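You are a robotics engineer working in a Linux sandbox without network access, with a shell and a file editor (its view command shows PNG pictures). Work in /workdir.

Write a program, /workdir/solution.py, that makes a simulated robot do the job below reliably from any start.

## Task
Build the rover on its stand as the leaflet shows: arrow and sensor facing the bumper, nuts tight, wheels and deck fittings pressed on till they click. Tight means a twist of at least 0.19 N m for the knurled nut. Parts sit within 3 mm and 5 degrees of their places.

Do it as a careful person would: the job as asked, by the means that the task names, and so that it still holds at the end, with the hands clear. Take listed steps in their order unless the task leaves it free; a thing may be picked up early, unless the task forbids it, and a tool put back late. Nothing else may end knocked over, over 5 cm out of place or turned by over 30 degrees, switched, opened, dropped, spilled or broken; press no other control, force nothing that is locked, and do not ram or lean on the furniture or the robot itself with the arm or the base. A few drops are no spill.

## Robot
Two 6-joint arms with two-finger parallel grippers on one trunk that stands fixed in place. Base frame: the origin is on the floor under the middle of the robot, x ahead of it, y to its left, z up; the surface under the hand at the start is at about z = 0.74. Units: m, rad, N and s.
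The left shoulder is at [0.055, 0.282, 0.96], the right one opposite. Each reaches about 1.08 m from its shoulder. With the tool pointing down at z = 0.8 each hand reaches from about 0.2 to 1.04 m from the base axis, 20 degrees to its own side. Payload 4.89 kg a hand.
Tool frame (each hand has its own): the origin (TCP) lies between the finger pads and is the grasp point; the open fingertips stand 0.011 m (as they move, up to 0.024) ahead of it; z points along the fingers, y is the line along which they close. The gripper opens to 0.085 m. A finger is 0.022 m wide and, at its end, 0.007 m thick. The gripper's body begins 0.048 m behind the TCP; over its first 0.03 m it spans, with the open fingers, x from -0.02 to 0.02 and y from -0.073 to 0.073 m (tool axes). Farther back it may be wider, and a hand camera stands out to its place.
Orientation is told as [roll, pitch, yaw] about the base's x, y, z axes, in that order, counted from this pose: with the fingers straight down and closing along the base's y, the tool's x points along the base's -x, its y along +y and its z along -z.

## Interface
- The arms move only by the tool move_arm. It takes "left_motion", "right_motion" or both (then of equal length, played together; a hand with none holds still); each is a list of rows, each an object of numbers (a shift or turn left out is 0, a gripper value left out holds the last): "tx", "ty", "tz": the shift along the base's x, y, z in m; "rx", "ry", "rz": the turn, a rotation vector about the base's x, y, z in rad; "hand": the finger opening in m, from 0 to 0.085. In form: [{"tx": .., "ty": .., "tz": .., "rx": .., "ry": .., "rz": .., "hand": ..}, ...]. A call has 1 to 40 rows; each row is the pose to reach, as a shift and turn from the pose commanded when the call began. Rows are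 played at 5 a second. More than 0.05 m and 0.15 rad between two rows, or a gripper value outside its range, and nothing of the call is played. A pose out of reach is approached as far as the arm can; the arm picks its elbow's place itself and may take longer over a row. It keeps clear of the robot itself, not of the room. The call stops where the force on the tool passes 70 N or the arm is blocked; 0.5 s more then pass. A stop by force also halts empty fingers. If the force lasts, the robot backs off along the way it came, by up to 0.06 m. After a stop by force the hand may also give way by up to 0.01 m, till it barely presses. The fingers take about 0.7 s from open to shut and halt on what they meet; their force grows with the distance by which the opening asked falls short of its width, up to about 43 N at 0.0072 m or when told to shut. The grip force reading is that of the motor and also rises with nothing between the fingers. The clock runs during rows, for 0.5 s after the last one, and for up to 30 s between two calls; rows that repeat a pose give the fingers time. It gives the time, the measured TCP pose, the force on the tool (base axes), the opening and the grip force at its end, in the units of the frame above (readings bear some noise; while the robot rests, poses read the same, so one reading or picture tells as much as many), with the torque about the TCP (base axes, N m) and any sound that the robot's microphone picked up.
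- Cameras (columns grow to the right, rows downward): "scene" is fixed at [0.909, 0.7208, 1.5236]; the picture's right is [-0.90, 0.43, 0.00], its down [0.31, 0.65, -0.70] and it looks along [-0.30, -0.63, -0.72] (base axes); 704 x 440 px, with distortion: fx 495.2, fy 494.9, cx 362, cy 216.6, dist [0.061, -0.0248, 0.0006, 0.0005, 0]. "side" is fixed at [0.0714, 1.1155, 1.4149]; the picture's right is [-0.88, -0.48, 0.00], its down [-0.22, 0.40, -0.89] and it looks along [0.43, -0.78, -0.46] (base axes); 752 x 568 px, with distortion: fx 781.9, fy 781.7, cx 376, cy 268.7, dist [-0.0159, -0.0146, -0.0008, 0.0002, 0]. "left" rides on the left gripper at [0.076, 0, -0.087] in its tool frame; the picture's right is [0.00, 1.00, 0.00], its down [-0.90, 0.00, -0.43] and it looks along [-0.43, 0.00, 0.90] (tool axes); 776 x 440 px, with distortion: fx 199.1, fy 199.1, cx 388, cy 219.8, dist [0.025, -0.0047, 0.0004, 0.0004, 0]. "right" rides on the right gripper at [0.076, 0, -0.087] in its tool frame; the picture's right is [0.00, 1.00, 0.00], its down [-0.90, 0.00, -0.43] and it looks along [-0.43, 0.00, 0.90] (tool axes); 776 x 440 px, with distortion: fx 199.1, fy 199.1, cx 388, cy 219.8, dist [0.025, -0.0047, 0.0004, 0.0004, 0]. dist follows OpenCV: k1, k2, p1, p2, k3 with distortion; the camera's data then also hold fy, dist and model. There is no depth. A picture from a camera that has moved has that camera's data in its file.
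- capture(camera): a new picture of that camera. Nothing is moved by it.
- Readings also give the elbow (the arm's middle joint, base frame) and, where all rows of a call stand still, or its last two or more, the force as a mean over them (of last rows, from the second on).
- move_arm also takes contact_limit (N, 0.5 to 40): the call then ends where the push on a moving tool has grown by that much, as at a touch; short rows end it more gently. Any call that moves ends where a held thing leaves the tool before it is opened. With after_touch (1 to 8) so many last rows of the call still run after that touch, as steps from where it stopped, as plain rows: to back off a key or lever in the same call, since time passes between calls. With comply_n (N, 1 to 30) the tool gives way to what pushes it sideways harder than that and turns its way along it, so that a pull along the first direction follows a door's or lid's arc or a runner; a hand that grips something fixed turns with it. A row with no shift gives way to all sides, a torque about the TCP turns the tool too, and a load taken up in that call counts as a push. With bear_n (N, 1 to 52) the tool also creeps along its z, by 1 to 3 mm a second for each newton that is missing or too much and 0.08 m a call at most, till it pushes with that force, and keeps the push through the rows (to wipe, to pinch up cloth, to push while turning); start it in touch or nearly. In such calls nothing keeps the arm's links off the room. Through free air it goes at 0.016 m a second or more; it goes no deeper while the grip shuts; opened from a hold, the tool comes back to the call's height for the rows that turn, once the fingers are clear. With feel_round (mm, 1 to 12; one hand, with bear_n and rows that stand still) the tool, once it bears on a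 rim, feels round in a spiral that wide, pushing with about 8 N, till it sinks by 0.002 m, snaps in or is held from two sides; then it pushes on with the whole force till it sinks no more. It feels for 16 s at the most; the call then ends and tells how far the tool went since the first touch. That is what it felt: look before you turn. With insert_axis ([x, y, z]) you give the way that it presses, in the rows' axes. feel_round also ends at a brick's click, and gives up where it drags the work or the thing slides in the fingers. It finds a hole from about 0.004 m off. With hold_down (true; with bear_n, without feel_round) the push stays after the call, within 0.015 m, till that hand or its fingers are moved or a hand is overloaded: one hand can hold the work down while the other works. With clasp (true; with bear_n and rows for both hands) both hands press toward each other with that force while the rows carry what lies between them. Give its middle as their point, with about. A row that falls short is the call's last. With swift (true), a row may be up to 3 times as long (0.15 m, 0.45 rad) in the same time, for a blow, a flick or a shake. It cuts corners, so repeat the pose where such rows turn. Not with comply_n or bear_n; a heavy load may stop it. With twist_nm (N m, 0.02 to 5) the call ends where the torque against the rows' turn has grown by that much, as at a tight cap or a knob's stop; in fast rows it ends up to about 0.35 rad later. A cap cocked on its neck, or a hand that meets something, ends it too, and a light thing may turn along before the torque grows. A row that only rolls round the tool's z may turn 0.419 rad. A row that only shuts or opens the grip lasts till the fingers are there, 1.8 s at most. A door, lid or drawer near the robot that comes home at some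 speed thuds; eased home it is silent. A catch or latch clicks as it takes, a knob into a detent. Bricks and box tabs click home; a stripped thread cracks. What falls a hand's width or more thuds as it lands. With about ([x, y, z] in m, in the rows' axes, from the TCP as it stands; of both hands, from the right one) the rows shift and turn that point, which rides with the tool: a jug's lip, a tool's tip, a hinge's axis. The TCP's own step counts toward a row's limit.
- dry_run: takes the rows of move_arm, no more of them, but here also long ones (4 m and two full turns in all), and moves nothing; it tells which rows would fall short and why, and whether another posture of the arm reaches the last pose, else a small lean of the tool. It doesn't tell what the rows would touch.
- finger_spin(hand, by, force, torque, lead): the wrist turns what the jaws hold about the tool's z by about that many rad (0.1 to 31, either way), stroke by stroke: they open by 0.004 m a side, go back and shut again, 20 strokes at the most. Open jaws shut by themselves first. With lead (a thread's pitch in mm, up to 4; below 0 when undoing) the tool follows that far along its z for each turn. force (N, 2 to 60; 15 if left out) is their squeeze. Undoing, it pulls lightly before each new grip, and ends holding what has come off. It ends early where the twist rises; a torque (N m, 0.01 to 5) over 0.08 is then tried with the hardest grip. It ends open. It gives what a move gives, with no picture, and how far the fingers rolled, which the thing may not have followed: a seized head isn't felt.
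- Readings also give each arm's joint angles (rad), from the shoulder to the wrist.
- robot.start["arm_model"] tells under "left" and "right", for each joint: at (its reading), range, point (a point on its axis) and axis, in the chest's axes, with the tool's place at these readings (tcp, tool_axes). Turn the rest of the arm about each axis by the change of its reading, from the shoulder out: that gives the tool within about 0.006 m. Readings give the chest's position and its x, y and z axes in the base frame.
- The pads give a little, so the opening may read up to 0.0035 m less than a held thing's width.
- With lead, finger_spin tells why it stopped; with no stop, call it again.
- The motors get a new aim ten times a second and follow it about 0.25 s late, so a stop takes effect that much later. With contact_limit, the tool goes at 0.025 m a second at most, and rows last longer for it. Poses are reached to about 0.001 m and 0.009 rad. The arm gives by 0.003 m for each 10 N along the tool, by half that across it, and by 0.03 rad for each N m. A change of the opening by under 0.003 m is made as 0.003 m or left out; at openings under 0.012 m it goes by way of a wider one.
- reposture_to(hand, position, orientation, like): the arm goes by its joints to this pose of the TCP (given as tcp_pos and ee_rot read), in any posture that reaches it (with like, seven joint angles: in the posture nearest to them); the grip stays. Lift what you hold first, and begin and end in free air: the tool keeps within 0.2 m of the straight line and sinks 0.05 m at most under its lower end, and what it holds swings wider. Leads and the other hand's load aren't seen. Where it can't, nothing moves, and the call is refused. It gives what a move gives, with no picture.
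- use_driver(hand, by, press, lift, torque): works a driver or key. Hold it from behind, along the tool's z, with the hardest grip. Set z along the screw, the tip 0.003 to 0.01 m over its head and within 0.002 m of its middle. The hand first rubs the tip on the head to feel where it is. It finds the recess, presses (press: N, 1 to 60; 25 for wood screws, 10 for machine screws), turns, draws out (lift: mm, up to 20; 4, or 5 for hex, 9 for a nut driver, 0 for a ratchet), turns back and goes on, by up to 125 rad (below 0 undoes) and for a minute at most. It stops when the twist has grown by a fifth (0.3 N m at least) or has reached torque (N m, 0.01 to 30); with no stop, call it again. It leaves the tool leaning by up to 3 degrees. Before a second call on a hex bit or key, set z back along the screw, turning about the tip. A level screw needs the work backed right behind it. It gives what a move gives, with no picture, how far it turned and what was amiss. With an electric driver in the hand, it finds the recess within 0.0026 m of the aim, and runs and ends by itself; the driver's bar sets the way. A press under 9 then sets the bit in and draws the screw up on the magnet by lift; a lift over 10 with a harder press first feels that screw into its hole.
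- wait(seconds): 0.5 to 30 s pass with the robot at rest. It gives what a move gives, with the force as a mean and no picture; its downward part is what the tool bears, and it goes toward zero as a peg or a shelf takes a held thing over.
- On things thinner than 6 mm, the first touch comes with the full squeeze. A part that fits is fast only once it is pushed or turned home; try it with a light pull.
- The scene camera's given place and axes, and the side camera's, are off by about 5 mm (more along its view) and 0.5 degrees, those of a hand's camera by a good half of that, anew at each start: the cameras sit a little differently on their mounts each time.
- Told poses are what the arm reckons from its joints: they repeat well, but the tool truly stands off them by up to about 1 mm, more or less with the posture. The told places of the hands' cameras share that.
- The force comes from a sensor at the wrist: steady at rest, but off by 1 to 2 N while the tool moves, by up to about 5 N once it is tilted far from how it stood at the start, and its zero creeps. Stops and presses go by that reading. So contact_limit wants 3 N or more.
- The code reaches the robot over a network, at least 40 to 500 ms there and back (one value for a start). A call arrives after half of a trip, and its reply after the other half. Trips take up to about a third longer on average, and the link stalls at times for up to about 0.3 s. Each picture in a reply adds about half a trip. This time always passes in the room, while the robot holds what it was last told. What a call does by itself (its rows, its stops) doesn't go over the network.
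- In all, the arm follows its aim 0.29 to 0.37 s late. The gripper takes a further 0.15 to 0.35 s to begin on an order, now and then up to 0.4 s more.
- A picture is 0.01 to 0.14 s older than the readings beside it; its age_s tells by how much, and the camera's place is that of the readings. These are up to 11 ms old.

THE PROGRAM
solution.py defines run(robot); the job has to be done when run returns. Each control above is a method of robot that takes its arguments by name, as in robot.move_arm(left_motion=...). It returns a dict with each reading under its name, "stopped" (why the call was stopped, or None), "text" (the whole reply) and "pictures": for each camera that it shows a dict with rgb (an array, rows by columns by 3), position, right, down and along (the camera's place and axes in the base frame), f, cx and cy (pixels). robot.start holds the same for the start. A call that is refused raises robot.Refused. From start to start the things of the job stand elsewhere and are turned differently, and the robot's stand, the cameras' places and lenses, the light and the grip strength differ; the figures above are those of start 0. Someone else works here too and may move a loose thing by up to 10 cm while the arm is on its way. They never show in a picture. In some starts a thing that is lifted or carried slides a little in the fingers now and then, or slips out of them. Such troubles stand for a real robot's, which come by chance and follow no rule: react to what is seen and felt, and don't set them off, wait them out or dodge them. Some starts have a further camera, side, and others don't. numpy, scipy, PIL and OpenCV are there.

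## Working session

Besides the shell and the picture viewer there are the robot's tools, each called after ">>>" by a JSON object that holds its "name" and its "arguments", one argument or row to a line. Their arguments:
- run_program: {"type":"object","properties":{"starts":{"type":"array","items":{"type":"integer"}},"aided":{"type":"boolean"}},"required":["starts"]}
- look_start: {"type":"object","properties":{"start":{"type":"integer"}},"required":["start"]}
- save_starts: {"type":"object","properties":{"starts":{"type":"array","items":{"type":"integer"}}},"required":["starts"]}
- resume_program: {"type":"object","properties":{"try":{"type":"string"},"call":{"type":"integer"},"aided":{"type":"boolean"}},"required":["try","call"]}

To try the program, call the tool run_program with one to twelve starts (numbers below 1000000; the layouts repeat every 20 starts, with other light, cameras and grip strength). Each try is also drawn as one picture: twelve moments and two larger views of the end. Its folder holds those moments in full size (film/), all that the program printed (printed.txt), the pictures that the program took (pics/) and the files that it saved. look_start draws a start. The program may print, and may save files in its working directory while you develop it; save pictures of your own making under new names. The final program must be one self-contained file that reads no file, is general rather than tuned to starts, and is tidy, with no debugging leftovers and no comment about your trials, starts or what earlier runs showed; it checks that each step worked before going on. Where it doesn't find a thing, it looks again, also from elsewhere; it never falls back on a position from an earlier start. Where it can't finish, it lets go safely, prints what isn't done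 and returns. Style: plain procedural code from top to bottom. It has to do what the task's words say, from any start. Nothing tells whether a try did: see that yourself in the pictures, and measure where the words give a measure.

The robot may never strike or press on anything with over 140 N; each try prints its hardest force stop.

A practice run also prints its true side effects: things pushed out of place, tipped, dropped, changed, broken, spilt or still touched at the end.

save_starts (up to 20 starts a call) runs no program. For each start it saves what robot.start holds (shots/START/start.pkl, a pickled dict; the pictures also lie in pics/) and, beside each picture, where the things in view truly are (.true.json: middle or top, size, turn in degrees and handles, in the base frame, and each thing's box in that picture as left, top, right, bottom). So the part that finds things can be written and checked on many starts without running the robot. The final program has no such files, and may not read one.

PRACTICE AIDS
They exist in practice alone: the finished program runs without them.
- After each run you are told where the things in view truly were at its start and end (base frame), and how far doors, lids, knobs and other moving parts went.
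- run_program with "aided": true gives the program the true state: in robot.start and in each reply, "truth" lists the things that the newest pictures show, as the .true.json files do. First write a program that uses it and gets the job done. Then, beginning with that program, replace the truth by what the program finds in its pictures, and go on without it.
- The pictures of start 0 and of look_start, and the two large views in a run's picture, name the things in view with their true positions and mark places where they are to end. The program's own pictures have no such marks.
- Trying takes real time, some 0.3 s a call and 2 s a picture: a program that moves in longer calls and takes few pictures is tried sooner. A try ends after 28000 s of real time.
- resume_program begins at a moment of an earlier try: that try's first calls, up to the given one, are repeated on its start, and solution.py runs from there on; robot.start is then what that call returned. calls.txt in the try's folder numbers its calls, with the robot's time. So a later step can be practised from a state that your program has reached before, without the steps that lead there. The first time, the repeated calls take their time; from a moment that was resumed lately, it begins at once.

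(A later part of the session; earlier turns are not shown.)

View /workdir/tmp/a.png

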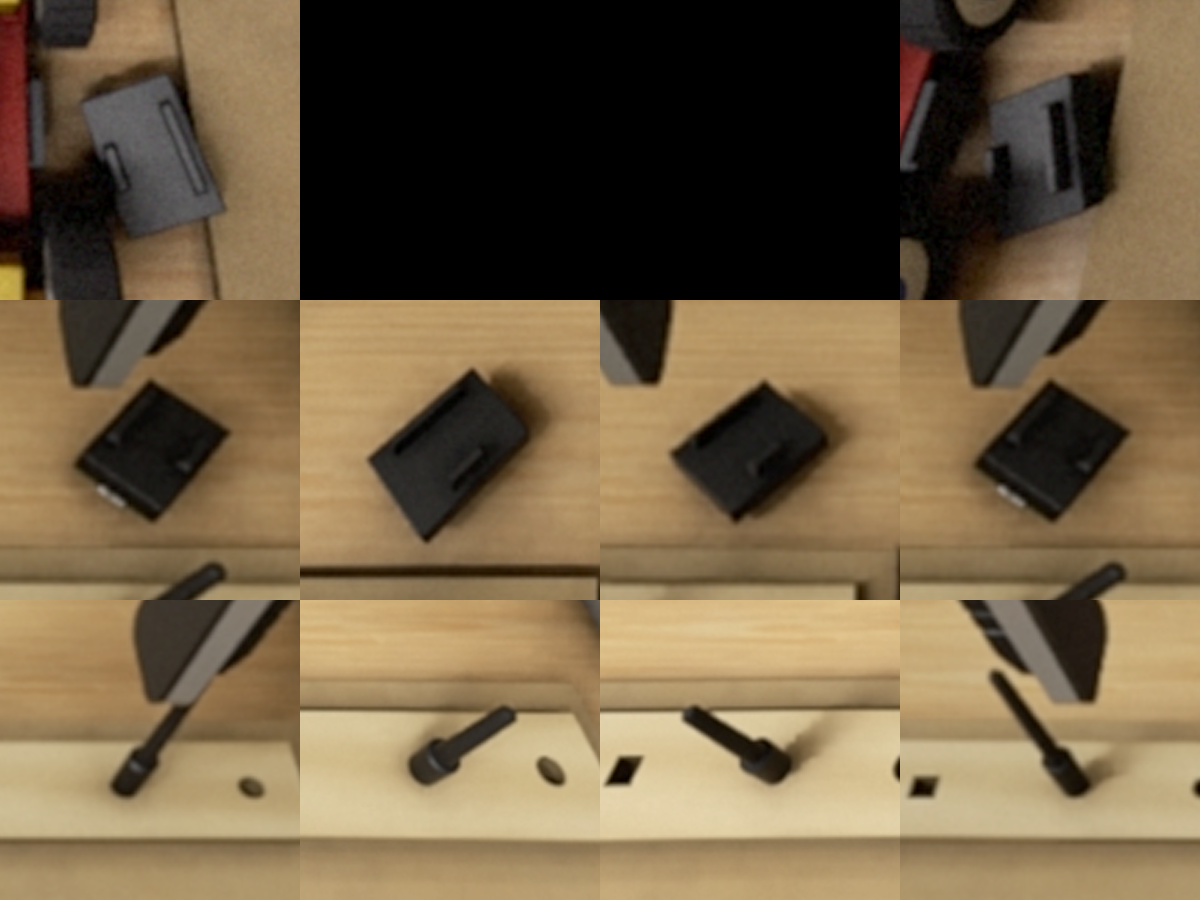

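```bash
cd /workdir && ls && wc -l src/* && cat src/a_head.py src/b_shapes.py
```

```text
__pycache__
dev
pics
runs
shots
solution.py
src
start0
tmp
tools
   87 src/a_head.py
  226 src/b_shapes.py
  150 src/c_arm.py
   76 src/d_pictures.py
  128 src/e_fit.py
  207 src/f_find.py
  172 src/g_room.py
  191 src/h_survey.py
  215 src/i_grasp.py
  195 src/j_handle.py
  184 src/z_run.py
 1831 total
from itertools import product

import cv2
import numpy as np
from scipy.linalg import block_diag
from scipy.ndimage import gaussian_filter, maximum_filter
from scipy.spatial.transform import Rotation

MM = 0.001
X, Y, Z = np.eye(3)
TABLE = 0.74
WOOD = np.array([185, 152, 108])

# The materials' colours in hundredths: how often each brightness of SHADES comes up, the redness and the
# yellowness at that brightness, and the spread of these two. "floor" is the bench and the card trays.
SHADES = (3.0, 3.6, 4.1, 4.5, 4.9, 5.25, 5.6)
COLOURS = {
    "floor": [(1, 4, 10, 34, 41, 9, 1), (26, 31, 25, 23, 21, 13, 3), (17, 50, 42, 37, 35, 25, 6), (4, 7)],
    "black": [(35, 45, 16, 4, 0, 0, 0), (10, 7, 3, 6, 6, 5, 4), (9, 5, 0, 6, 7, 6, 4), (6, 8)],
    "grey": [(8, 12, 25, 33, 20, 2, 0), (8, 7, 7, 6, 4, 3, 2), (8, 7, 7, 5, 2, 1, 0), (6, 10)],
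    "white": [(0, 0, 7, 22, 20, 38, 13), (10, 10, 16, 17, 9, 5, 0), (14, 22, 28, 29, 13, 7, -2), (4, 6)],
    "steel": [(0, 3, 8, 19, 38, 22, 10), (8, 10, 12, 15, 9, 4, 1), (12, 20, 25, 26, 13, 5, 1), (5, 7)],
    "red": [(3, 17, 44, 30, 5, 1, 0), (91, 136, 124, 100, 56, 30, 10), (-3, 14, 17, 9, 4, 2, 1), (16, 6)],
    "yellow": [(1, 8, 13, 19, 48, 10, 1), (45, 41, 30, 26, 16, 11, 2), (21, 92, 136, 134, 114, 55, 10), (4, 20)],
    "brass": [(0, 10, 45, 25, 8, 9, 3), (68, 55, 41, 35, 21, 11, 0), (33, 88, 121, 105, 83, 69, 2), (5, 17)],
    "orange": [(0, 4, 24, 52, 15, 4, 1), (79, 81, 76, 61, 44, 29, 5), (57, 75, 122, 140, 72, 32, 10), (6, 20)],
    "green": [(2, 13, 50, 27, 5, 2, 1), (-50, -79, -64, -25, -12, 0, 1), (40, 70, 63, 52, 32, 15, 10), (25, 12)],
    "teal": [(3, 15, 39, 37, 6, 0, 0), (-35, -88, -115, -106, -46, -20, -5), (21, 12, 5, 3, 6, 4, 3), (20, 5)],
    "blue": [(5, 10, 11, 36, 25, 10, 3), (-10, -23, -37, -60, -35, -7, -2), (-25, -48, -62, -71, -49, -20, -5), (13, 11)],
}
FLOOR = 0


# ---------------------------------------------------------------- poses (4 x 4 matrices)

def pose(at=(0, 0, 0), turn=(0, 0, 0)):
    """Pose from a place and either a rotation vector or a rotation matrix."""
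    out = np.eye(4)
    out[:3, :3] = turn if np.ndim(turn) == 2 else Rotation.from_rotvec(turn).as_matrix()
    out[:3, 3] = at
    return out


def inverse(frame):
    return pose(-frame[:3, :3].T @ frame[:3, 3], frame[:3, :3].T)


def apply(frame, points):
    return np.asarray(points) @ frame[:3, :3].T + frame[:3, 3]


def shifted(frame, by):
    return pose(frame[:3, 3] + by, frame[:3, :3])


def nudged(frame, step):
    """The frame shifted by step[:3] and turned about its own origin by step[3:], in base axes."""
    return pose(frame[:3, 3] + step[:3], (Rotation.from_rotvec(step[3:]) * Rotation.from_matrix(frame[:3, :3])).as_matrix())


def turn_about(point, turn):
    """The pose that turns things about a point by a rotation vector."""
    return pose(point, turn) @ pose(-np.asarray(point))


def step_between(start, end):
    turn = Rotation.from_matrix(end[:3, :3] @ start[:3, :3].T).as_rotvec()
    return np.r_[end[:3, 3] - start[:3, 3], turn]


def length(vector):
    return float(np.linalg.norm(vector))


def unit(vectors):
    return vectors / np.maximum(np.linalg.norm(vectors, axis=-1, keepdims=True), 1e-12)


def angle(a, b):
    return float(np.arccos(np.clip(unit(a) @ unit(b), -1, 1)))


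def turn_between(a, b):
    """The rotation vector of the shortest turn from one direction to another."""
    return unit(np.cross(a, b) + 1e-12 * X) * angle(a, b)


# ---------------------------------------------------------------- shapes (given in mm)

def solid(colour, low, high, is_round=False):
    """A convex solid between two rings of corners: its planes and its edges."""
    low, high = np.array(low, float) * MM, np.array(high, float) * MM
    n = len(low)
    this, following = np.arange(n), np.roll(np.arange(n), -1)
    middle = (low.mean(0) + high.mean(0)) / 2
    cap = np.cross(low[1] - low[0], low[2] - low[1])
    normals = unit(np.vstack([np.cross(low[following] - low, high - low), cap, cap]))
    anchors = np.vstack([low, low[0], high[0]])
    normals *= np.sign(((anchors - middle) * normals).sum(1))[:, None]
    return {"colour": list(COLOURS).index(colour), "normals": normals, "offsets": (normals * anchors).sum(1),
            "corners": np.vstack([low, high]),
            "starts": np.vstack([low, high, low[following]]),
            "ends": np.vstack([low[following], high[following], high[following]]),
            "faces": np.c_[np.tile(this, 3), np.r_[np.full(n, n), np.full(n, n + 1), following]],
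            "smooth": np.r_[np.zeros(2 * n, bool), np.full(n, is_round)]}


def prism(colour, outline, span, axis=2, is_round=False, taper=1.0):
    """An outline drawn out along one axis; the outline's coordinates are the two next axes."""
    outline = np.array(outline, float)
    centre = outline.mean(0)
    rings = [np.roll(np.c_[centre + (outline - centre) * scale, np.full(len(outline), level)], axis - 2, 1)
             for scale, level in zip((1.0, taper), span)]
    return solid(colour, *rings, is_round)


def box(colour, *spans):
    """A box from three spans; a single number stands for a span of that much to either side."""
    x, y, z = [(-span, span) if np.isscalar(span) else span for span in spans]
    return prism(colour, [(x[0], y[0]), (x[1], y[0]), (x[1], y[1]), (x[0], y[1])], z)


def rod(colour, radius, span, at=(0, 0), axis=2, end_radius=None):
    turns = np.linspace(0, 2 * np.pi, 12 if radius < 5 else 20 if radius < 15 else 36, endpoint=False)
    outline = at + np.c_[np.cos(turns), np.sin(turns)] * radius / np.cos(turns[1] / 2) ** 0.5
    return prism(colour, outline, span, axis, True, (end_radius or radius) / radius)


def placed(part, frame):
    """A solid carried into another frame."""
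    normals = part["normals"] @ frame[:3, :3].T
    return dict(part, normals=normals, offsets=part["offsets"] + normals @ frame[:3, 3],
                **{key: apply(frame, part[key]) for key in ("corners", "starts", "ends")})


def depths(shape, points):
    """How far each point lies outside each solid of the shape (below 0: inside)."""
    return np.maximum.reduceat(points @ shape["normals"].T - shape["offsets"], shape["first"], 1)


def skin_points(part, spacing):
    """Points spread over the faces of one solid, with their normals."""
    points, normals = [], []
    for normal, offset in zip(part["normals"], part["offsets"]):
        corners = part["corners"][np.abs(part["corners"] @ normal - offset) < 1e-6]
        along = unit(corners[1] - corners[0])
        axes = np.array([along, np.cross(normal, along)])
        flat = corners @ axes.T
        lines = []
        for low, high in zip(flat.min(0), flat.max(0)):
            count = int((high - low) / spacing + 0.5) or 1
            lines.append(low + (high - low) * (np.arange(count) + 0.5) / count)
        grid = np.stack(np.meshgrid(*lines), -1).reshape(-1, 2) @ axes + normal * offset
        grid = grid[(grid @ part["normals"].T - part["offsets"]).max(1) < 1e-6]
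        points.append(grid)
        normals.append(np.tile(normal, (len(grid), 1)))
    return np.vstack(points), np.vstack(normals)


def make_shape(solids, spacing=2.0):
    """Join solids into one shape with points on its edges and on its skin."""
    def joined(key):
        return np.concatenate([part[key] for part in solids])

    first = np.cumsum([0] + [len(part["offsets"]) for part in solids])[:-1]
    starts, runs = joined("starts"), joined("ends") - joined("starts")
    counts = np.maximum(1, np.round(np.linalg.norm(runs, axis=1) / (spacing * MM))).astype(int)
    edge = np.repeat(np.arange(len(starts)), counts)
    share = np.concatenate([(np.arange(count) + 0.5) / count for count in counts])
    corners = joined("corners")
    centre = (corners.min(0) + corners.max(0)) / 2
    shape = {"solids": solids, "normals": joined("normals"), "offsets": joined("offsets"), "first": first,
             "colours": np.array([part["colour"] for part in solids]), "corners": corners, "centre": centre,
             "radius": np.linalg.norm(corners - centre, axis=1).max(), "spacing": spacing * MM,
             "edge points": starts[edge] + runs[edge] * share[:, None], "edge ways": unit(runs)[edge],
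             "edge faces": np.vstack([part["faces"] + at for part, at in zip(solids, first)])[edge],
             "edge smooth": joined("smooth")[edge],
             "edge solid": np.repeat(np.arange(len(solids)), [len(part["starts"]) for part in solids])[edge]}
    skins = [skin_points(part, 1.5 * spacing * MM) for part in solids]
    points, normals = (np.vstack(column) for column in zip(*skins))
    colours = np.repeat(shape["colours"], [len(skin[0]) for skin in skins])
    outer = depths(shape, points + normals * 0.02 * MM).min(1) > 0
    shape.update({"skin": points[outer], "skin normals": normals[outer], "skin colours": colours[outer]})
    return shape


def cast(shape, origins, ways):
    """Where rays first meet the shape (in lengths of their ways; inf for a miss), and on which solid."""
    slope = ways @ shape["normals"].T
    slope[np.abs(slope) < 1e-12] = 1e-12
    reach = (shape["offsets"] - origins @ shape["normals"].T) / slope
    enter = np.maximum.reduceat(np.where(slope < 0, reach, -np.inf), shape["first"], -1)
    leave = np.minimum.reduceat(np.where(slope > 0, reach, np.inf), shape["first"], -1)
    enter[(enter > leave) | (leave < 0)] = np.inf
    return enter.min(-1), enter.argmin(-1)


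def chassis_solids():
    """Chassis on its stand. Origin: top middle of the plate; x points away from the bumper."""
    solids = [box("red", 88, 55.2, (-3, 0)), box("black", (-98.7, -88), 49, (4, 15.2)),
              box("red", (-88, -85.4), 45, (0, 12)), box("black", 88.6, 41.7, (-25, -3))]
    for end in (1, -1):
        axle, post = end * 53.5, (end * 78, 0)
        solids += [rod("steel", 6, (0, 27), post), rod("steel", 3, (27, 41.3), post),
                   rod("steel", 3, (41.3, 44.5), post, end_radius=2),
                   box("red", (axle - 16.5, axle + 16.5), 2.8, (0, 11)),
                   box("red", (end * 16.7, end * 19.3), 10, (0, 6)),
                   box("red", 10, (end * 36, end * 38.6), (0, 6)),
                   box("black", 15.2, (end * 55.3, end * 61.2), (-25, 0))]
        for side in (1, -1):
            solids.append(box("red", (axle - 16.4, axle + 16.4), (side * 53.3, side * 55.8), (0, 7.8)))
            solids += [box("red", (axle + wall * 13.8, axle + wall * 16.4), (side * 29, side * 53.3), (0, 7.8))
                       for wall in (1, -1)]
    return solids


def deck_solids():
    """Origin: middle of the top face; the arrow points along -x."""
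    face = (-0.5, 0.05)
    return [box("white", 88.1, 28.1, (-8, 0)), prism("red", [(-53.4, -10), (-53.4, 10), (-64.7, 0)], face),
            rod("black", 3.2, face, (78, 0)), rod("black", 3.2, face, (-78, 0)),
            rod("black", 2.9, face, (44, 17)), rod("black", 4.9, face, (44, -15)),
            box("black", (12.7, 17.3), 7.9, face), box("black", (-13.3, -8.7), 15.9, face),
            box("black", (-45, -35), 5, face)]


def bin_solids():
    """The bin beside the trays, with its cloth."""
    return [box("grey", 158, (side * 119, side * 124), (0, 85)) for side in (1, -1)] + [
        box("grey", (end * 153, end * 158), 124, (0, 85)) for end in (1, -1)] + [
        box("grey", 153, 119, (0, 3)), rod("blue", 90, (3, 62), (-5, 10), end_radius=70)]


SHAPES = {
    "chassis": make_shape(chassis_solids(), 3),
    "deck": make_shape(deck_solids()),
    "bin": make_shape(bin_solids(), 8),
    # In the bin's frame: the walls beside and behind it, and room for the folds of its cloth.
    "walls": make_shape([box("floor", (-900, 300), (-250, -124), (0, 900)), box("blue", 110, 100, (0, 110)),
                         box("floor", (200, 300), (-250, 1200), (0, 900))], 200),
    "leaflet": make_shape([prism("white", [(0, 0), (257, 148.5), (256.5, 149.4), (0, 1)], (-210, 210), axis=1)], 10),
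    # Trays: the origin lies between the outer faces of the two gearboxes; y points the shafts' way.
    "left tray": make_shape([box("floor", (-92.5, 167), (-70, 230), (-8.7, 0))], 6),
    "right tray": make_shape([box("floor", (-167, 92.5), (-70, 230), (-8.7, 0)),
                              box("floor", (-149.5, -101.5), (-55, 215.5), (0, 9))], 6),
    # Motor and wheel: y is the axle, pointing away from the rover.
    "motor": make_shape([box("yellow", 12.65, (-21.2, 0), 12.65), rod("steel", 12.6, (-43.6, -21.2), axis=1),
                         rod("black", 12.3, (-47.5, -43.6), axis=1), rod("brass", 4.1, (0, 7.6), axis=1),
                         rod("steel", 2.3, (7.6, 17), axis=1), rod("steel", 2.3, (17, 20), axis=1, end_radius=1)]),
    "wheel": make_shape([rod("black", 27.85, (-8.3, 8.3), axis=1), rod("white", 18.8, (-8.8, 8.8), axis=1),
                         rod("blue", 8.9, (8.8, 10), axis=1), rod("black", 2.7, (-8.85, -8), axis=1)], 3),
    "battery": make_shape([box("blue", 15.4, 34.3, 11.9)], 3),
    "nut": make_shape([rod("brass", 12.4, (-1.9, 7.5)), rod("brass", 5.7, (-7.5, -1.9)),
                       rod("black", 3.3, (-7.55, 7.55))], 1.5),
    # Deck fittings: the origin comes to lie on the deck's top, z points up.
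    "board": make_shape([box("black", 18.1, 24.1, (0, 11.2)), box("green", 18.1, 24.1, (11.2, 12.8)),
                         box("steel", (-5.8, 6.2), (11.5, 24.8), (12.8, 18.8)),
                         box("black", (-5.9, 6.5), (-9, 3.4), (12.8, 13.8)),
                         rod("steel", 2.8, (12.8, 17.7), (-9.7, -16.8)), rod("steel", 2.8, (12.8, 17.7), (-2.6, -16.8)),
                         box("black", (11, 15), 7.5, (-7.2, 0)), box("black", (-15, -11), 15.5, (-7.2, 0))]),
    "sensor": make_shape([box("teal", 7.75, 7.75, (0, 42.3)), box("teal", (-5.6, 8.4), 22.5, (42.3, 64.9)),
                          box("teal", 4.7, 4.7, (-7.2, 0))]
                         + [rod(colour, radius, span, (side * 12, 53.6), axis=0) for side in (1, -1)
                            for colour, radius, span in (("steel", 8, (-13.9, -5.6)), ("black", 6.3, (-14, -13)))]),
    "antenna": make_shape([rod("black", 6.3, (0, 24)), rod("black", 3.8, (24, 78.5), end_radius=2.6),
                           rod("black", 2.7, (-7.2, 0))]),
    "beacon": make_shape([rod("black", 4.4, (-7.2, 0)), rod("black", 9.3, (0, 5.2)), rod("orange", 9.05, (5.2, 22.5)),
                          rod("orange", 9.05, (22.5, 25.7), end_radius=7),
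                          rod("orange", 7, (25.7, 27.8), end_radius=3)], 1.5),
}

# The turns that leave a part looking the same: their axis and their number.
SYMMETRY = {"motor": (Y, 4), "battery": (Z, 2), "wheel": (Y, 360), "nut": (Z, 360), "antenna": (Z, 360), "beacon": (Z, 360)}


def twins(kind, at):
    """All the poses in which a part looks as it does in this one."""
    axis, count = SYMMETRY.get(kind, (Z, 1))
    return at @ np.array([pose(turn=axis * 2 * np.pi * number / count) for number in range(count)])


def nearest_twin(kind, at, like):
    options = twins(kind, at)
    return options[np.argmax((options[:, :3, :3] * like[:3, :3]).sum((1, 2)))]


def fingertip(opening):
    """How far the fingertips stand ahead of the TCP; the fingers swing forward as they shut."""
    return np.sqrt(0.0575 ** 2 - (opening / 2 - 0.0055) ** 2) - 0.033


def gripper_shape(opening, whole=True):
    """The gripper in its tool frame; not whole: only what its own camera can see."""
    key = ("gripper", round(opening / MM), whole)
    if key not in SHAPES:
        half, tip = key[1] / 2, fingertip(opening) / MM
        knuckle = (63 + min(7, half * 0.3), -64 - half * 0.61)
        solids = [prism("black", [(-30, -48), (30, -48), (42, -80), (36, -97), (-36, -97), (-42, -80)], (-19, 19), 0)]
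        for side in (1, -1):
            link = [(half + 2, tip - 38), (half + 13.5, tip - 38), (half + 32, tip - 47),
                    (knuckle[0], knuckle[1] + 4), (knuckle[0] - 4, knuckle[1] - 6), (8, -85)]
            link = cv2.convexHull(np.float32(link) * np.float32([side, 1]))[:, 0]
            solids += [box("black", 11, (side * half, side * (half + 7)), (tip - 38, tip)),
                       box("black", 11, (side * (half + 7), side * (half + 13.5)), (tip - 40, tip - 6.5)),
                       prism("black", link, (-19, 19), 0)]
        solids.append(rod("black", 38, (-170, -97)))
        if whole:
            solids += [box("black", (62, 99), 22, (-118, -81)), box("black", (35, 70), 10, (-128, -100)),
                       box("black", (-56, -30), 22, (-123, -81)), rod("black", 42, (-240, -170))]
        SHAPES[key] = make_shape(solids, 4)
    return SHAPES[key]
```

```bash
cd /workdir && cat src/e_fit.py src/f_find.py src/h_survey.py
```

```text
# ---------------------------------------------------------------- fitting a shape to the edges in pictures

def without(things, *left_out):
    return [thing for thing in things if not any(thing is other for other in left_out)]


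def nearest_hit(things, origin, ways):
    """Where rays from one point first meet any of the things, and the colour they meet there."""
    reach, colour = np.full(len(ways), np.inf), np.full(len(ways), FLOOR)
    directions = unit(ways)
    for thing in things:
        shape, local = thing["shape"], inverse(thing["pose"])
        out = apply(thing["pose"], shape["centre"]) - origin
        near = np.flatnonzero(out @ out - np.maximum(directions @ out, 0) ** 2 < shape["radius"] ** 2)
        if len(near):
            hit, solids = cast(shape, apply(local, origin), ways[near] @ local[:3, :3].T)
            first = hit < reach[near]
            reach[near[first]], colour[near[first]] = hit[first], shape["colours"][solids[first]]
    return reach, colour


def visible_edges(job, thing, view, others):
    """The edge points of a thing that a view should show, with the colours on their two sides."""
    shape, camera = thing["shape"], camera_pose(job, view)
    eye = apply(inverse(thing["pose"]), camera[:3, 3])
    facing = (shape["normals"] @ eye > shape["offsets"])[shape["edge faces"]]
    chosen = np.flatnonzero(np.where(shape["edge smooth"], facing[:, 0] != facing[:, 1], facing.any(1)))
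    chosen = chosen[in_picture(view, apply(inverse(camera) @ thing["pose"], shape["edge points"][chosen]))]
    rays = shape["edge points"][chosen] - eye
    aside = unit(np.cross(rays, shape["edge ways"][chosen])) * 0.25 * MM
    rays = np.vstack([rays + aside, rays - aside])
    reach, solids = cast(shape, eye, rays)
    other_reach, other_colour = nearest_hit(others + [own_gripper(job, view)], camera[:3, 3],
                                            rays @ thing["pose"][:3, :3].T)
    colours = np.where(reach < other_reach + 0.01, shape["colours"][solids], other_colour).reshape(2, -1)
    own = (np.isfinite(reach) & (solids == np.tile(shape["edge solid"][chosen], 2))).reshape(2, -1)
    clear = own.any(0) & (np.minimum(reach, other_reach).reshape(2, -1).min(0) > 0.975)
    return {"chosen": chosen[clear], "colours": colours[:, clear], "own": own[:, clear]}


def edge_errors(job, thing, view, edges, reach):
    """Look across each edge for its image, up to reach pixels away.

    Returns the points, their errors in pixels, how these change as the points move, and their weights.
    """
    shape, to_camera = thing["shape"], inverse(camera_pose(job, view))
    points = apply(thing["pose"], shape["edge points"][edges["chosen"]])
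    ways = shape["edge ways"][edges["chosen"]] @ thing["pose"][:3, :3].T
    pixels = project(view, apply(to_camera, points))
    slopes = np.stack([project(view, apply(to_camera, points + axis * 1e-5)) - pixels for axis in (X, Y, Z)], -1) / 1e-5
    along = np.einsum("nij,nj->ni", slopes, ways)
    stretch = np.linalg.norm(along, axis=1) * shape["spacing"]
    along = unit(along)
    across = np.c_[along[:, 1], -along[:, 0]]
    side = np.cross(points - inverse(to_camera)[:3, 3], ways)
    across *= np.sign(np.einsum("ni,nij,nj->n", across, slopes, side))[:, None]

    offsets = np.arange(-reach - 2, reach + 2.01, 0.25)
    line = pixels[:, None] + across[:, None] * offsets[:, None]
    profile = sum(colours_at(view, line + along[:, None] * shift) for shift in (-0.7, 0, 0.7)) / 3
    contrast = np.linalg.norm(profile[:, 10:-4] - profile[:, 4:-10], axis=2)
    low, middle, high = contrast[:, :-2], contrast[:, 1:-1], contrast[:, 2:]
    likeness = colour_likeness(profile)
    rows = np.arange(len(points))
    first, second = (likeness[rows, :, colours] for colours in edges["colours"])
    after, before = np.s_[:, 16:], np.s_[:, :-16]
    differ = edges["colours"][0] != edges["colours"][1]
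    agreement = np.where(differ[:, None], (first - second)[after] - (first - second)[before] - 2,
                         np.minimum(first[after], first[before]) + 2)
    agreement = 1 / (1 + np.exp(-np.clip(agreement, -20, 20)))
    strength = np.clip((middle - 6) / 20, 0, 1) * agreement * ((middle >= low) & (middle >= high))
    best = (strength * middle ** 0.5 * np.exp(-(offsets[8:-8] / reach) ** 2)).argmax(1)
    low, middle, high = low[rows, best], middle[rows, best], high[rows, best]
    errors = offsets[8:-8][best] + 0.25 * np.clip((low - high) / (2 * (low - 2 * middle + high) - 1e-9), -1, 1)
    worth = np.minimum(stretch / 2, 1) * np.where(differ, 1, 0.5 if reach < 2.5 else 0.05)
    return {"points": points, "errors": errors, "slopes": np.einsum("ni,nij->nj", across, slopes),
            "weights": worth * strength[rows, best] / (1 + (2.5 * errors / reach) ** 2) ** 2,
            "expected": worth * differ, "found": strength[rows, best] * np.exp(-errors ** 2 / 2)}


def pose_slopes(terms, about):
    return np.c_[terms["slopes"], np.cross(terms["points"] - about, terms["slopes"])]


def firmness(leeway, axes=np.eye(3)):
    """How firmly a pose is known, from how far it may be off along and about three axes."""
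    scale = np.kron(np.eye(2), axes.T) / np.array(leeway)[:, None]
    return scale.T @ scale


def fit_edges(job, things, firm, views, others, reaches=(3, 2, 1.5), hand=None):
    """Move things onto their edges in the views, and with them the camera of a hand if one is named.

    firm gives the firmness of each thing and then of the camera. Returns the share of each outline that was found.
    """
    prior = block_diag(*firm)
    moved = np.zeros(len(prior))
    for reach in reaches:
        seen = [(number, view, visible_edges(job, thing, view, without(things, thing) + others))
                for number, thing in enumerate(things) for view in views]
        for _ in range(2):
            matrix, vector, found, expected = prior.copy(), -prior @ moved, np.zeros(len(things)), np.full(len(things), 3.0)
            for number, view, edges in seen:
                if len(edges["chosen"]):
                    terms, camera = edge_errors(job, things[number], view, edges, reach), camera_pose(job, view)
                    slopes = np.zeros((len(terms["errors"]), len(prior)))
                    slopes[:, 6 * number:6 * number + 6] = pose_slopes(terms, things[number]["pose"][:3, 3])
                    if view["hand"] == hand:
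                        slopes[:, -6:] = -pose_slopes(terms, camera[:3, 3]) @ np.kron(np.eye(2), camera[:3, :3])
                    matrix += slopes.T @ (slopes * terms["weights"][:, None])
                    vector += slopes.T @ (terms["errors"] * terms["weights"])
                    found[number] += terms["found"] @ terms["expected"]
                    expected[number] += terms["expected"].sum()
            steps = np.linalg.solve(matrix, vector).reshape(-1, 6)
            moved += steps.ravel()
            for thing, step in zip(things, steps):
                thing["pose"] = nudged(thing["pose"], step)
            if hand:
                job[hand]["mount"] = job[hand]["mount"] @ pose(steps[-1, :3], steps[-1, 3:])
    return found / expected


def fit_camera(job, hand, things, views):
    """Find how a hand's camera really sits, from its views of things at rest out of many directions."""
    firm = [firmness([0.01] * 3 + [0.1] * 3)] * (len(things) + 1)
    fit_edges(job, things, firm, [view for view in views if view["hand"] == hand], [], (6, 5, 3, 2, 1.5), hand)


# ---------------------------------------------------------------- finding things

# What to look for: the telling colour, the width of its patch, the sides that may be up, the least match that counts.
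ANY_SIDE = [Z, -Z, X, -X, Y, -Y]
LOOKS = {
    "chassis": ("red", 0.1, [Z], 0.65),
    "rover": ("red", 0.1, [Z], 0.65),
    "leaflet": ("white", 0.15, [Z], 0.4),
    "bin": ("blue", 0.15, [Z], 0.4),
    "deck": ("white", 0.05, [Z], 0.8),
    "motor": ("yellow", 0.02, [Z, Y], 0.6),
    "wheel": ("black", 0.03, [Z, Y, -Y], 0.6),
    "battery": ("blue", 0.03, [Z, X, Y], 0.7),
    "sensor": ("teal", 0.02, ANY_SIDE, 0.55),
    "board": ("green", 0.03, ANY_SIDE, 0.55),
    "beacon": ("orange", 0.016, [Z, X, X + Z], 0.6),
    "nut": ("brass", 0.02, [Z, -Z, X, X + Z], 0.6),
    "antenna": ("black", 0.008, [Z, X], 0.45),
}
STANDING = ("chassis", "rover", "leaflet", "bin")


def make_thing(kind, at):
    return {"kind": kind, "shape": SHAPES[kind], "pose": at, "times laid": 0}


def centre_of(thing):
    return apply(thing["pose"], thing["shape"]["centre"])


def views_of(job, views, thing, count):
    """The views that show a thing best: near ones with much of it in sight, from differing directions."""
    skin, options = thing["shape"]["skin"], []
    points = apply(thing["pose"], skin[::len(skin) // 30 + 1])
    for view in views:
        camera = camera_pose(job, view)
        rays = points - camera[:3, 3]
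        shown = in_picture(view, rays @ camera[:3, :3]) & (nearest_hit([own_gripper(job, view)], camera[:3, 3], rays)[0] > 1)
        if shown.mean() > 0.3:
            options.append((view, rays.mean(0), shown.mean() ** 3))
    chosen = []
    while options and len(chosen) < count:
        merits = [min([angle(ray, other[1]) + 0.1 for other in chosen] + [0.6]) * share / (ray @ ray)
                  for _, ray, share in options]
        chosen.append(options.pop(int(np.argmax(merits))))
    return [view for view, _, _ in chosen]


def make_patch(job, view, centre, radius, others):
    """A small picture round a point: what each material gains there over what is known to lie behind."""
    camera = camera_pose(job, view)
    out = centre - camera[:3, 3]
    right = unit(np.cross(camera[:3, 1], out))
    frame = pose(camera[:3, 3], np.c_[right, np.cross(unit(out), right), unit(out)])
    half = min(radius / length(out), 1.2)
    size = int(np.clip(2.4 * half * view["lens"]["f"], 24, 96))
    steps = ((np.arange(size) + 0.5) / size * 2 - 1) * half
    rays = np.stack([*np.meshgrid(steps, steps), np.ones((size, size))], -1) @ frame[:3, :3].T
    likeness = colour_likeness(colours_at(view, project(view, rays @ camera[:3, :3]))).reshape(size * size, -1)
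    depth, known = nearest_hit(others + [own_gripper(job, view)], camera[:3, 3], rays.reshape(-1, 3))
    expected = np.maximum(likeness[np.arange(len(known)), known], likeness[:, FLOOR])
    depth[~in_picture(view, rays.reshape(-1, 3) @ camera[:3, :3])] = 0
    return {"from base": inverse(frame), "scale": size / half / 2, "size": size, "depth": depth,
            "gain": np.clip(likeness - np.maximum(expected, -4)[:, None], -3, 3) / 3}


def colour_match(shape, poses, patches):
    """For each pose, how well the colours in the patches bear it out: 1 at the best, below 0 for not at all."""
    stride = len(shape["skin"]) // 400 + 1
    skin, normals, colours = (shape[key][::stride] for key in ("skin", "skin normals", "skin colours"))
    total = np.zeros(len(poses))
    for patch in patches:
        seen = np.float32(patch["from base"] @ poses)
        points = seen[:, :3, :3] @ np.float32(skin.T) + seen[:, :3, 3:]
        facing = np.float32(unit(-np.einsum("nij,ni->nj", seen[:, :3, :3], seen[:, :3, 3]))) @ np.float32(normals.T)
        cell = points[:, :2] * (patch["scale"] / points[:, 2:]) + patch["size"] / 2
        cell = np.clip(cell, 0, patch["size"] - 1).astype(np.int32)
        cell = cell[:, 1] * patch["size"] + cell[:, 0]
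        shown = (facing > 0) & (points[:, 2] < patch["depth"][cell] + 4 * MM)
        total += (patch["gain"][cell, colours] * facing * shown).sum(1)
    sunk = np.maximum(TABLE - 3 * MM - (poses[:, 2, :3] @ skin.T).min(1) - poses[:, 2, 3], 0)
    return total * 4 / len(skin) / max(len(patches), 1) - sunk / 0.03


def resting(kind, centre, up, yaw):
    """The pose of a thing with its middle at a point and one of its own directions pointing up."""
    turn = (Rotation.from_rotvec(Z * yaw) * Rotation.from_rotvec(turn_between(up, Z))).as_matrix()
    return pose(centre - turn @ SHAPES[kind]["centre"], turn)


def set_on_table(kind, at):
    return shifted(at, Z * (TABLE - apply(at, SHAPES[kind]["corners"])[:, 2].min()))


def climb(job, shape, poses, patches, spread, rounds, axes=np.eye(3)):
    """Improve poses by random trials that spread along and about the axes; each round keeps so many of them."""
    scores = colour_match(shape, poses, patches)
    for number, count in enumerate(rounds):
        poses, tries = poses[np.argsort(-scores)[:count]], min(400 // count, 50)
        trials = np.repeat(poses, tries, 0)
        steps = job["random"].normal(size=(len(trials), 6)) * spread * 0.12 ** (number / (len(rounds) - 1))
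        steps[::tries] = 0
        centres = trials[:, :3, :3] @ shape["centre"] + trials[:, :3, 3] + steps[:, :3] @ axes.T
        trials[:, :3, :3] = Rotation.from_rotvec(steps[:, 3:] @ axes.T).as_matrix() @ trials[:, :3, :3]
        trials[:, :3, 3] = centres - trials[:, :3, :3] @ shape["centre"]
        scores = colour_match(shape, trials, patches).reshape(-1, tries)
        poses, scores = trials[np.arange(len(poses)) * tries + scores.argmax(1)], scores.max(1)
    return poses[np.argsort(-scores)]


def refined(job, thing, views, others, patches, leeway, axes=np.eye(3)):
    """A thing fitted to its edges, with its "match" to the views: about 1 for a good one."""
    fit = dict(thing)
    outline, = fit_edges(job, [fit], [firmness(leeway, axes)], views, others)
    return dict(fit, match=outline + colour_match(fit["shape"], fit["pose"][None], patches)[0] / 2)


def patches_round(job, thing, views, others):
    return [make_patch(job, view, centre_of(thing), 1.3 * thing["shape"]["radius"] + 0.015, others) for view in views]


def best_fit(job, guess, views, others):
    """The best fit of a thing near a guessed pose, whichever way it lies."""
    kind, shape, centre = guess["kind"], guess["shape"], centre_of(guess)
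    views = views_of(job, views, guess, 5)
    patches = patches_round(job, guess, views, others)
    stride, tip = 2.5 * MM + 0.08 * shape["radius"], 0.05 if kind == "deck" else 0.25
    spread, leeway = np.array([stride, stride, stride, tip, tip, 0.2]), [0.005] * 3 + [0.3] * 3
    if kind in STANDING:
        spread[2:5], leeway = 0, [0.01, 0.01, 0.001, 0.002, 0.002, 0.2]
    yaws = np.linspace(-0.4, 0.4, 9) if kind == "leaflet" else np.arange(24) * np.pi / 12
    poses = [resting(kind, centre + job["random"].normal(size=3) * spread[:3] / 2, up, yaw)
             for up in LOOKS[kind][2] for yaw in yaws]
    poses = climb(job, shape, np.array(poses), patches, spread, (40, 24, 14, 9, 6, 4, 3, 3, 2))
    starts = [guess["pose"]] if "match" in guess else []
    least = max(0.12, 0.6 * colour_match(shape, poses, patches)[0])
    if least > 0.12:
        half_turns = [turn_about(shape["centre"], axis * np.pi) for axis in (X, Y, Z)]
        turned = [at for at in poses[0] @ half_turns if kind != "leaflet" and (at[2, 2] > 0 or tip > 0.1 and spread[2])]
        turned = [climb(job, shape, at[None], patches, spread / 2, (1,) * 6)[0] for at in turned]
        starts += [at for at in [*poses, *turned] if colour_match(shape, at[None], patches)[0] > least]
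    if kind == "battery":
        starts = [at if at[2, 2] > 0 else at @ pose(turn=Y * np.pi) for at in starts]
    fits = [refined(job, dict(guess, pose=at), views, others, patches, leeway) for at in starts]
    return max(fits, key=lambda fit: fit["match"] - 0.08 * (kind == "nut" and fit["pose"][2, 2] < -0.5),
               default=dict(guess, match=0))


def is_found(fit):
    return fit["match"] > LOOKS[fit["kind"]][3]


def colour_map(job, views, colour, grid):
    """For each point of a grid, the share of the views that show this colour there."""
    total, count = np.zeros(grid.shape[:2]), np.full(grid.shape[:2], 1.0)
    for view in views:
        points = apply(inverse(camera_pose(job, view)), grid)
        weight = (in_picture(view, points) & (points[..., 1] < 0.07 * points[..., 2])) / (points ** 2).sum(-1)
        likeness = colour_likeness(colours_at(view, project(view, points)))
        own = likeness[..., list(COLOURS).index(colour)]
        total += weight * np.clip((own - likeness[..., FLOOR]) / 3, 0, 1) * np.exp(own / 2)
        count += weight
    return total / count


def level_grid(middle, half, height, pitch):
    x, y = np.meshgrid(np.arange(-half[0], half[0], pitch), np.arange(-half[1], half[1], pitch), indexing="ij")
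    return np.stack([middle[0] + x, middle[1] + y, np.full(x.shape, TABLE + height)], -1)


def likely_spots(job, kind, views, others, middle, half):
    """Points in an area where a patch of the kind's colour and size lies, the likeliest first."""
    colour, width = LOOKS[kind][:2]
    pitch, spots = max(3 * MM, width / 10), []
    standing_height = centre_of(make_thing(kind, set_on_table(kind, np.eye(4))))[2] - TABLE
    for height in (standing_height,) if kind in STANDING else (0.018, 0.042, 0.068):
        grid = level_grid(middle, half, height, pitch)
        share = colour_map(job, views, colour, grid)
        merit = gaussian_filter(share, 0.3 * width / pitch) - gaussian_filter(share, width / pitch)
        peaks = (merit == maximum_filter(merit, int(1.5 * width / pitch))) & (merit > 0.03)
        peaks[peaks] = gaps(others, grid[peaks]) > 2 * MM
        spots += zip(merit[peaks], grid[peaks])
    chosen = []
    for _, point in sorted(spots, key=lambda spot: -spot[0]):
        if all(length(point - other) > 0.03 for other in chosen):
            chosen.append(point)
    return chosen


def find(job, kind, views, others, middle, half, count=1):
    """Up to count things of a kind in an area, besides the others that are known; the surest first."""
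    found, misses, apart = [], 0, max(0.7 * SHAPES[kind]["radius"], 0.02)

    def is_new(point):
        return all(length((point - centre_of(thing))[:2]) > apart for thing in found)

    for spot in filter(is_new, likely_spots(job, kind, views, others, middle, half)):
        fit = best_fit(job, make_thing(kind, resting(kind, spot, Z, 0)), views, others)
        if is_found(fit) and is_new(centre_of(fit)):
            found.append(fit)
        else:
            misses += 1
        if misses > count + 3 or sum(thing["match"] > LOOKS[kind][3] + 0.25 for thing in found) >= count:
            break
    return sorted(found, key=lambda thing: -thing["match"])[:count]


# ---------------------------------------------------------------- knowing where everything is

PART_COUNTS = {"deck": 1, "motor": 4, "wheel": 4, "battery": 1, "sensor": 1, "board": 1, "beacon": 1, "nut": 2, "antenna": 1}
ANTENNA_SOCKET = pose(np.array([-125.5, 135.6, 9.4]) * MM)
TRAY_TOP = TABLE + 8.7 * MM
BENCH_HALF = (0.32, 0.58)


def hand_for(job, point):
    return "left" if point[1] > centre_of(job["chassis"])[1] else "right"


def mounted_parts(job):
    return [step["part"] for step in job["steps"] if step["part"]]


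def loose_parts(job, *kinds):
    return [thing for thing in without(job["things"], *mounted_parts(job)) if thing["kind"] in (kinds or PART_COUNTS)]


def find_chassis(job):
    """Look over the bench from high up, and from farther out if that is not enough. Returns the views."""
    views = []
    for ahead, spin in ((0.52, 0), (0.66, 0.5), (0.42, -0.5)):
        for hand, side in HANDS.items():
            views += views_from(job, hand, [upright((ahead + more, side * out, 1.07), side * spin, -Y * lean)
                                            for more, out, lean in ((0, 0.14, 0), (0.08, 0.14, 0.3), (0, 0.36, 0))])
            balance_colours(job, hand, [view for view in views if view["hand"] == hand])
        job["things"] = find(job, "chassis", views, [], (0.7, 0), (0.35, 0.5))
        if job["things"]:
            job["chassis"] = job["things"][0]
            break
    return views


def find_furniture(job, views):
    """Find what the arms must keep clear of: the leaflet, the bin and the walls by it."""
    for kind, hand, offset, half in (("leaflet", "left", (0.3, 0, 0), (0.15, 0.25)), ("bin", "right", (0.2, -0.5, 0), (0.25, 0.25))):
        middle = centre_of(job["chassis"]) + offset
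        for height in (0.33, 0.38):
            views = views + views_from(job, hand, [viewpoint(job, hand, middle, HANDS[hand] * spin, 0.6, 0, height)
                                                   for spin in ((-0.6, -0.1) if hand == "left" else (0.1, 0.6))])
            found = find(job, kind, views, job["things"], middle, half)
            if found:
                walls = [make_thing("walls", pose(found[0]["pose"][:3, 3]))] if kind == "bin" else []
                job["things"] += found + walls
                break
        park(job, hand)


def fit_cameras(job, views):
    for hand in HANDS:
        near = [part for part in loose_parts(job) if hand_for(job, centre_of(part)) == hand]
        fit_camera(job, hand, [job["chassis"]] + near, views)


def add_trays(job):
    """Each tray is known by the two motors or the two wheels that stand side by side on it."""
    for hand, side in HANDS.items():
        for kind, inset in (("motor", 0), ("wheel", 0.0855)):
            pair = sorted((part["pose"][:3, 3] for part in loose_parts(job, kind) if hand_for(job, centre_of(part)) == hand),
                          key=lambda point: side * point[0])
            if len(pair) == 2 and abs(length(pair[1] - pair[0]) - 0.0855) < 0.005:
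                across = unit((pair[1] - pair[0]) * (1, 1, 0))
                axes = np.c_[across, np.cross(Z, across), Z]
                at = (pair[0] + pair[1]) / 2 - axes[:, 1] * inset
                job["things"].append(make_thing(hand + " tray", pose((at[0], at[1], TRAY_TOP), axes)))
                break


def add_parts(job, views, kinds):
    for kind in kinds:
        missing = PART_COUNTS[kind] - len(loose_parts(job, kind))
        if missing:
            job["things"] += find(job, kind, views, job["things"], centre_of(job["chassis"]), BENCH_HALF, missing)


def survey(job):
    """Find the chassis, the furniture and the parts, and how the hands' cameras sit."""
    high_views = find_chassis(job)
    if not job["chassis"]:
        return False
    find_furniture(job, high_views)
    middle, views = centre_of(job["chassis"]), []
    for hand, side in HANDS.items():
        stances = ((-1.5, 0), (-1, 0.55), (0, 0), (0, 0.55), (1, 0.55), (1.5, 0))
        own = views_from(job, hand, [viewpoint(job, hand, middle, side * spin, lean, 0, 0.2) for spin, lean in stances])
        job["chassis"].update(best_fit(job, job["chassis"], own, []))
        fit_camera(job, hand, [job["chassis"]], own)
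        views += own + look_over(job, hand, middle + (0.06, side * 0.3, 0))
        park(job, hand)
    for _ in range(2):
        add_parts(job, views + high_views, ("deck", "motor", "wheel"))
        fit_cameras(job, views)
    add_trays(job)
    for tray in loose_parts(job, "right tray"):
        antenna = best_fit(job, dict(make_thing("antenna", tray["pose"] @ ANTENNA_SOCKET), match=0), views, job["things"])
        job["things"] += [antenna] if is_found(antenna) else []
    add_parts(job, views + high_views, PART_COUNTS)
    return True


def whole_rover(job):
    """The chassis and the parts on it as one thing, and a list of them."""
    pieces, to_chassis = [job["chassis"]] + mounted_parts(job), inverse(job["chassis"]["pose"])
    SHAPES["rover"] = make_shape([placed(part, to_chassis @ piece["pose"])
                                  for piece in pieces for part in piece["shape"]["solids"]], 4)
    return make_thing("rover", job["chassis"]["pose"]), pieces


def carry_along(job, rover, pieces):
    motion = rover["pose"] @ inverse(job["chassis"]["pose"])
    for piece in pieces:
        piece["pose"] = nudged(motion @ piece["pose"], np.zeros(6))


def follow_rover(job, views, extras=(), helper=None):
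    """Bring the rover's pose up to date, as its stand may slide. Returns whether the views bear it out.

    Views from both hands agree only to about a millimetre; so the camera of a helper is moved to suit.
    """
    rover, pieces = whole_rover(job)
    firm = [firmness((3 * MM, 3 * MM, MM, 0.002, 0.002, 0.03))] + [firmness([MM] * 3 + [0.001] * 3)] * bool(helper)
    outline, = fit_edges(job, [rover], firm, views, without(job["things"], *pieces) + list(extras), (5, 3, 1.5), helper)
    if outline > 0.35:
        carry_along(job, rover, pieces)
    return outline > 0.35


def find_rover(job, hand):
    """Look for the rover where its stand has moved too far to follow."""
    views = look_over(job, hand, centre_of(job["chassis"]))
    rover, pieces = whole_rover(job)
    others = without(surroundings(job, hand), *pieces)
    for rover in find(job, "rover", views, others, centre_of(rover), (0.2, 0.2)):
        carry_along(job, rover, pieces)
    park(job, hand)


def refit(job, thing, views, thorough=True):
    """Fit a known thing to new views. Returns whether it is still about there."""
    others, views = without(job["things"], thing), views_of(job, views, thing, 5)
    if thorough:
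        fit = best_fit(job, thing, views, others)
    else:
        fit = refined(job, thing, views, others, patches_round(job, thing, views, others), [0.002] * 3 + [0.1] * 3)
    if is_found(fit):
        thing.update(fit)
    return is_found(fit)


def seems_gone(job, thing, views):
    """Whether the views show bare bench where a thing should be."""
    patches = patches_round(job, thing, views, without(job["things"], thing))
    return colour_match(thing["shape"], thing["pose"][None], patches)[0] < -0.05


def search(job, kind, middle):
    """Look for one more part of a kind round a point of the bench, and add it to the known things."""
    hand = hand_for(job, middle)
    park(job, OTHER[hand])
    for part in find(job, kind, look_over(job, hand, middle), job["things"], middle, (0.2, 0.25), 2):
        if refit(job, part, look_round(job, hand, part, 3)):
            job["things"].append(part)
            return


def examine(job, hand, part):
    """Look closely at a loose part and its neighbours. Returns the views, or none if it is no longer there."""
    park(job, OTHER[hand])
    views = look_round(job, hand, part, 3)
    for other in without(loose_parts(job), part):
        if length(centre_of(other) - centre_of(part)) < 0.14 and not refit(job, other, views, thorough=False):
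            if seems_gone(job, other, views) and not refit(job, other, views):
                job["things"] = without(job["things"], other)
                job["things"] += find(job, other["kind"], views, job["things"], centre_of(other), (0.13, 0.13))
    if refit(job, part, views):
        return views
    job["things"] = without(job["things"], part)
    search(job, part["kind"], centre_of(part))
    return []


def locate(job, kind, seat):
    """The loose part of a kind that lies nearest to a seat; if none is known, the bench is searched for one."""
    for (ahead, out), side in product(((0.06, 0.3), (0, 0.01), (-0.2, 0.25), (0.1, 0.38)), (-1, 1)):
        if not loose_parts(job, kind):
            search(job, kind, centre_of(job["chassis"]) + (ahead, side * out, 0))
    return min(loose_parts(job, kind), key=lambda part: length(centre_of(part) - seat[:3, 3]), default=None)
```

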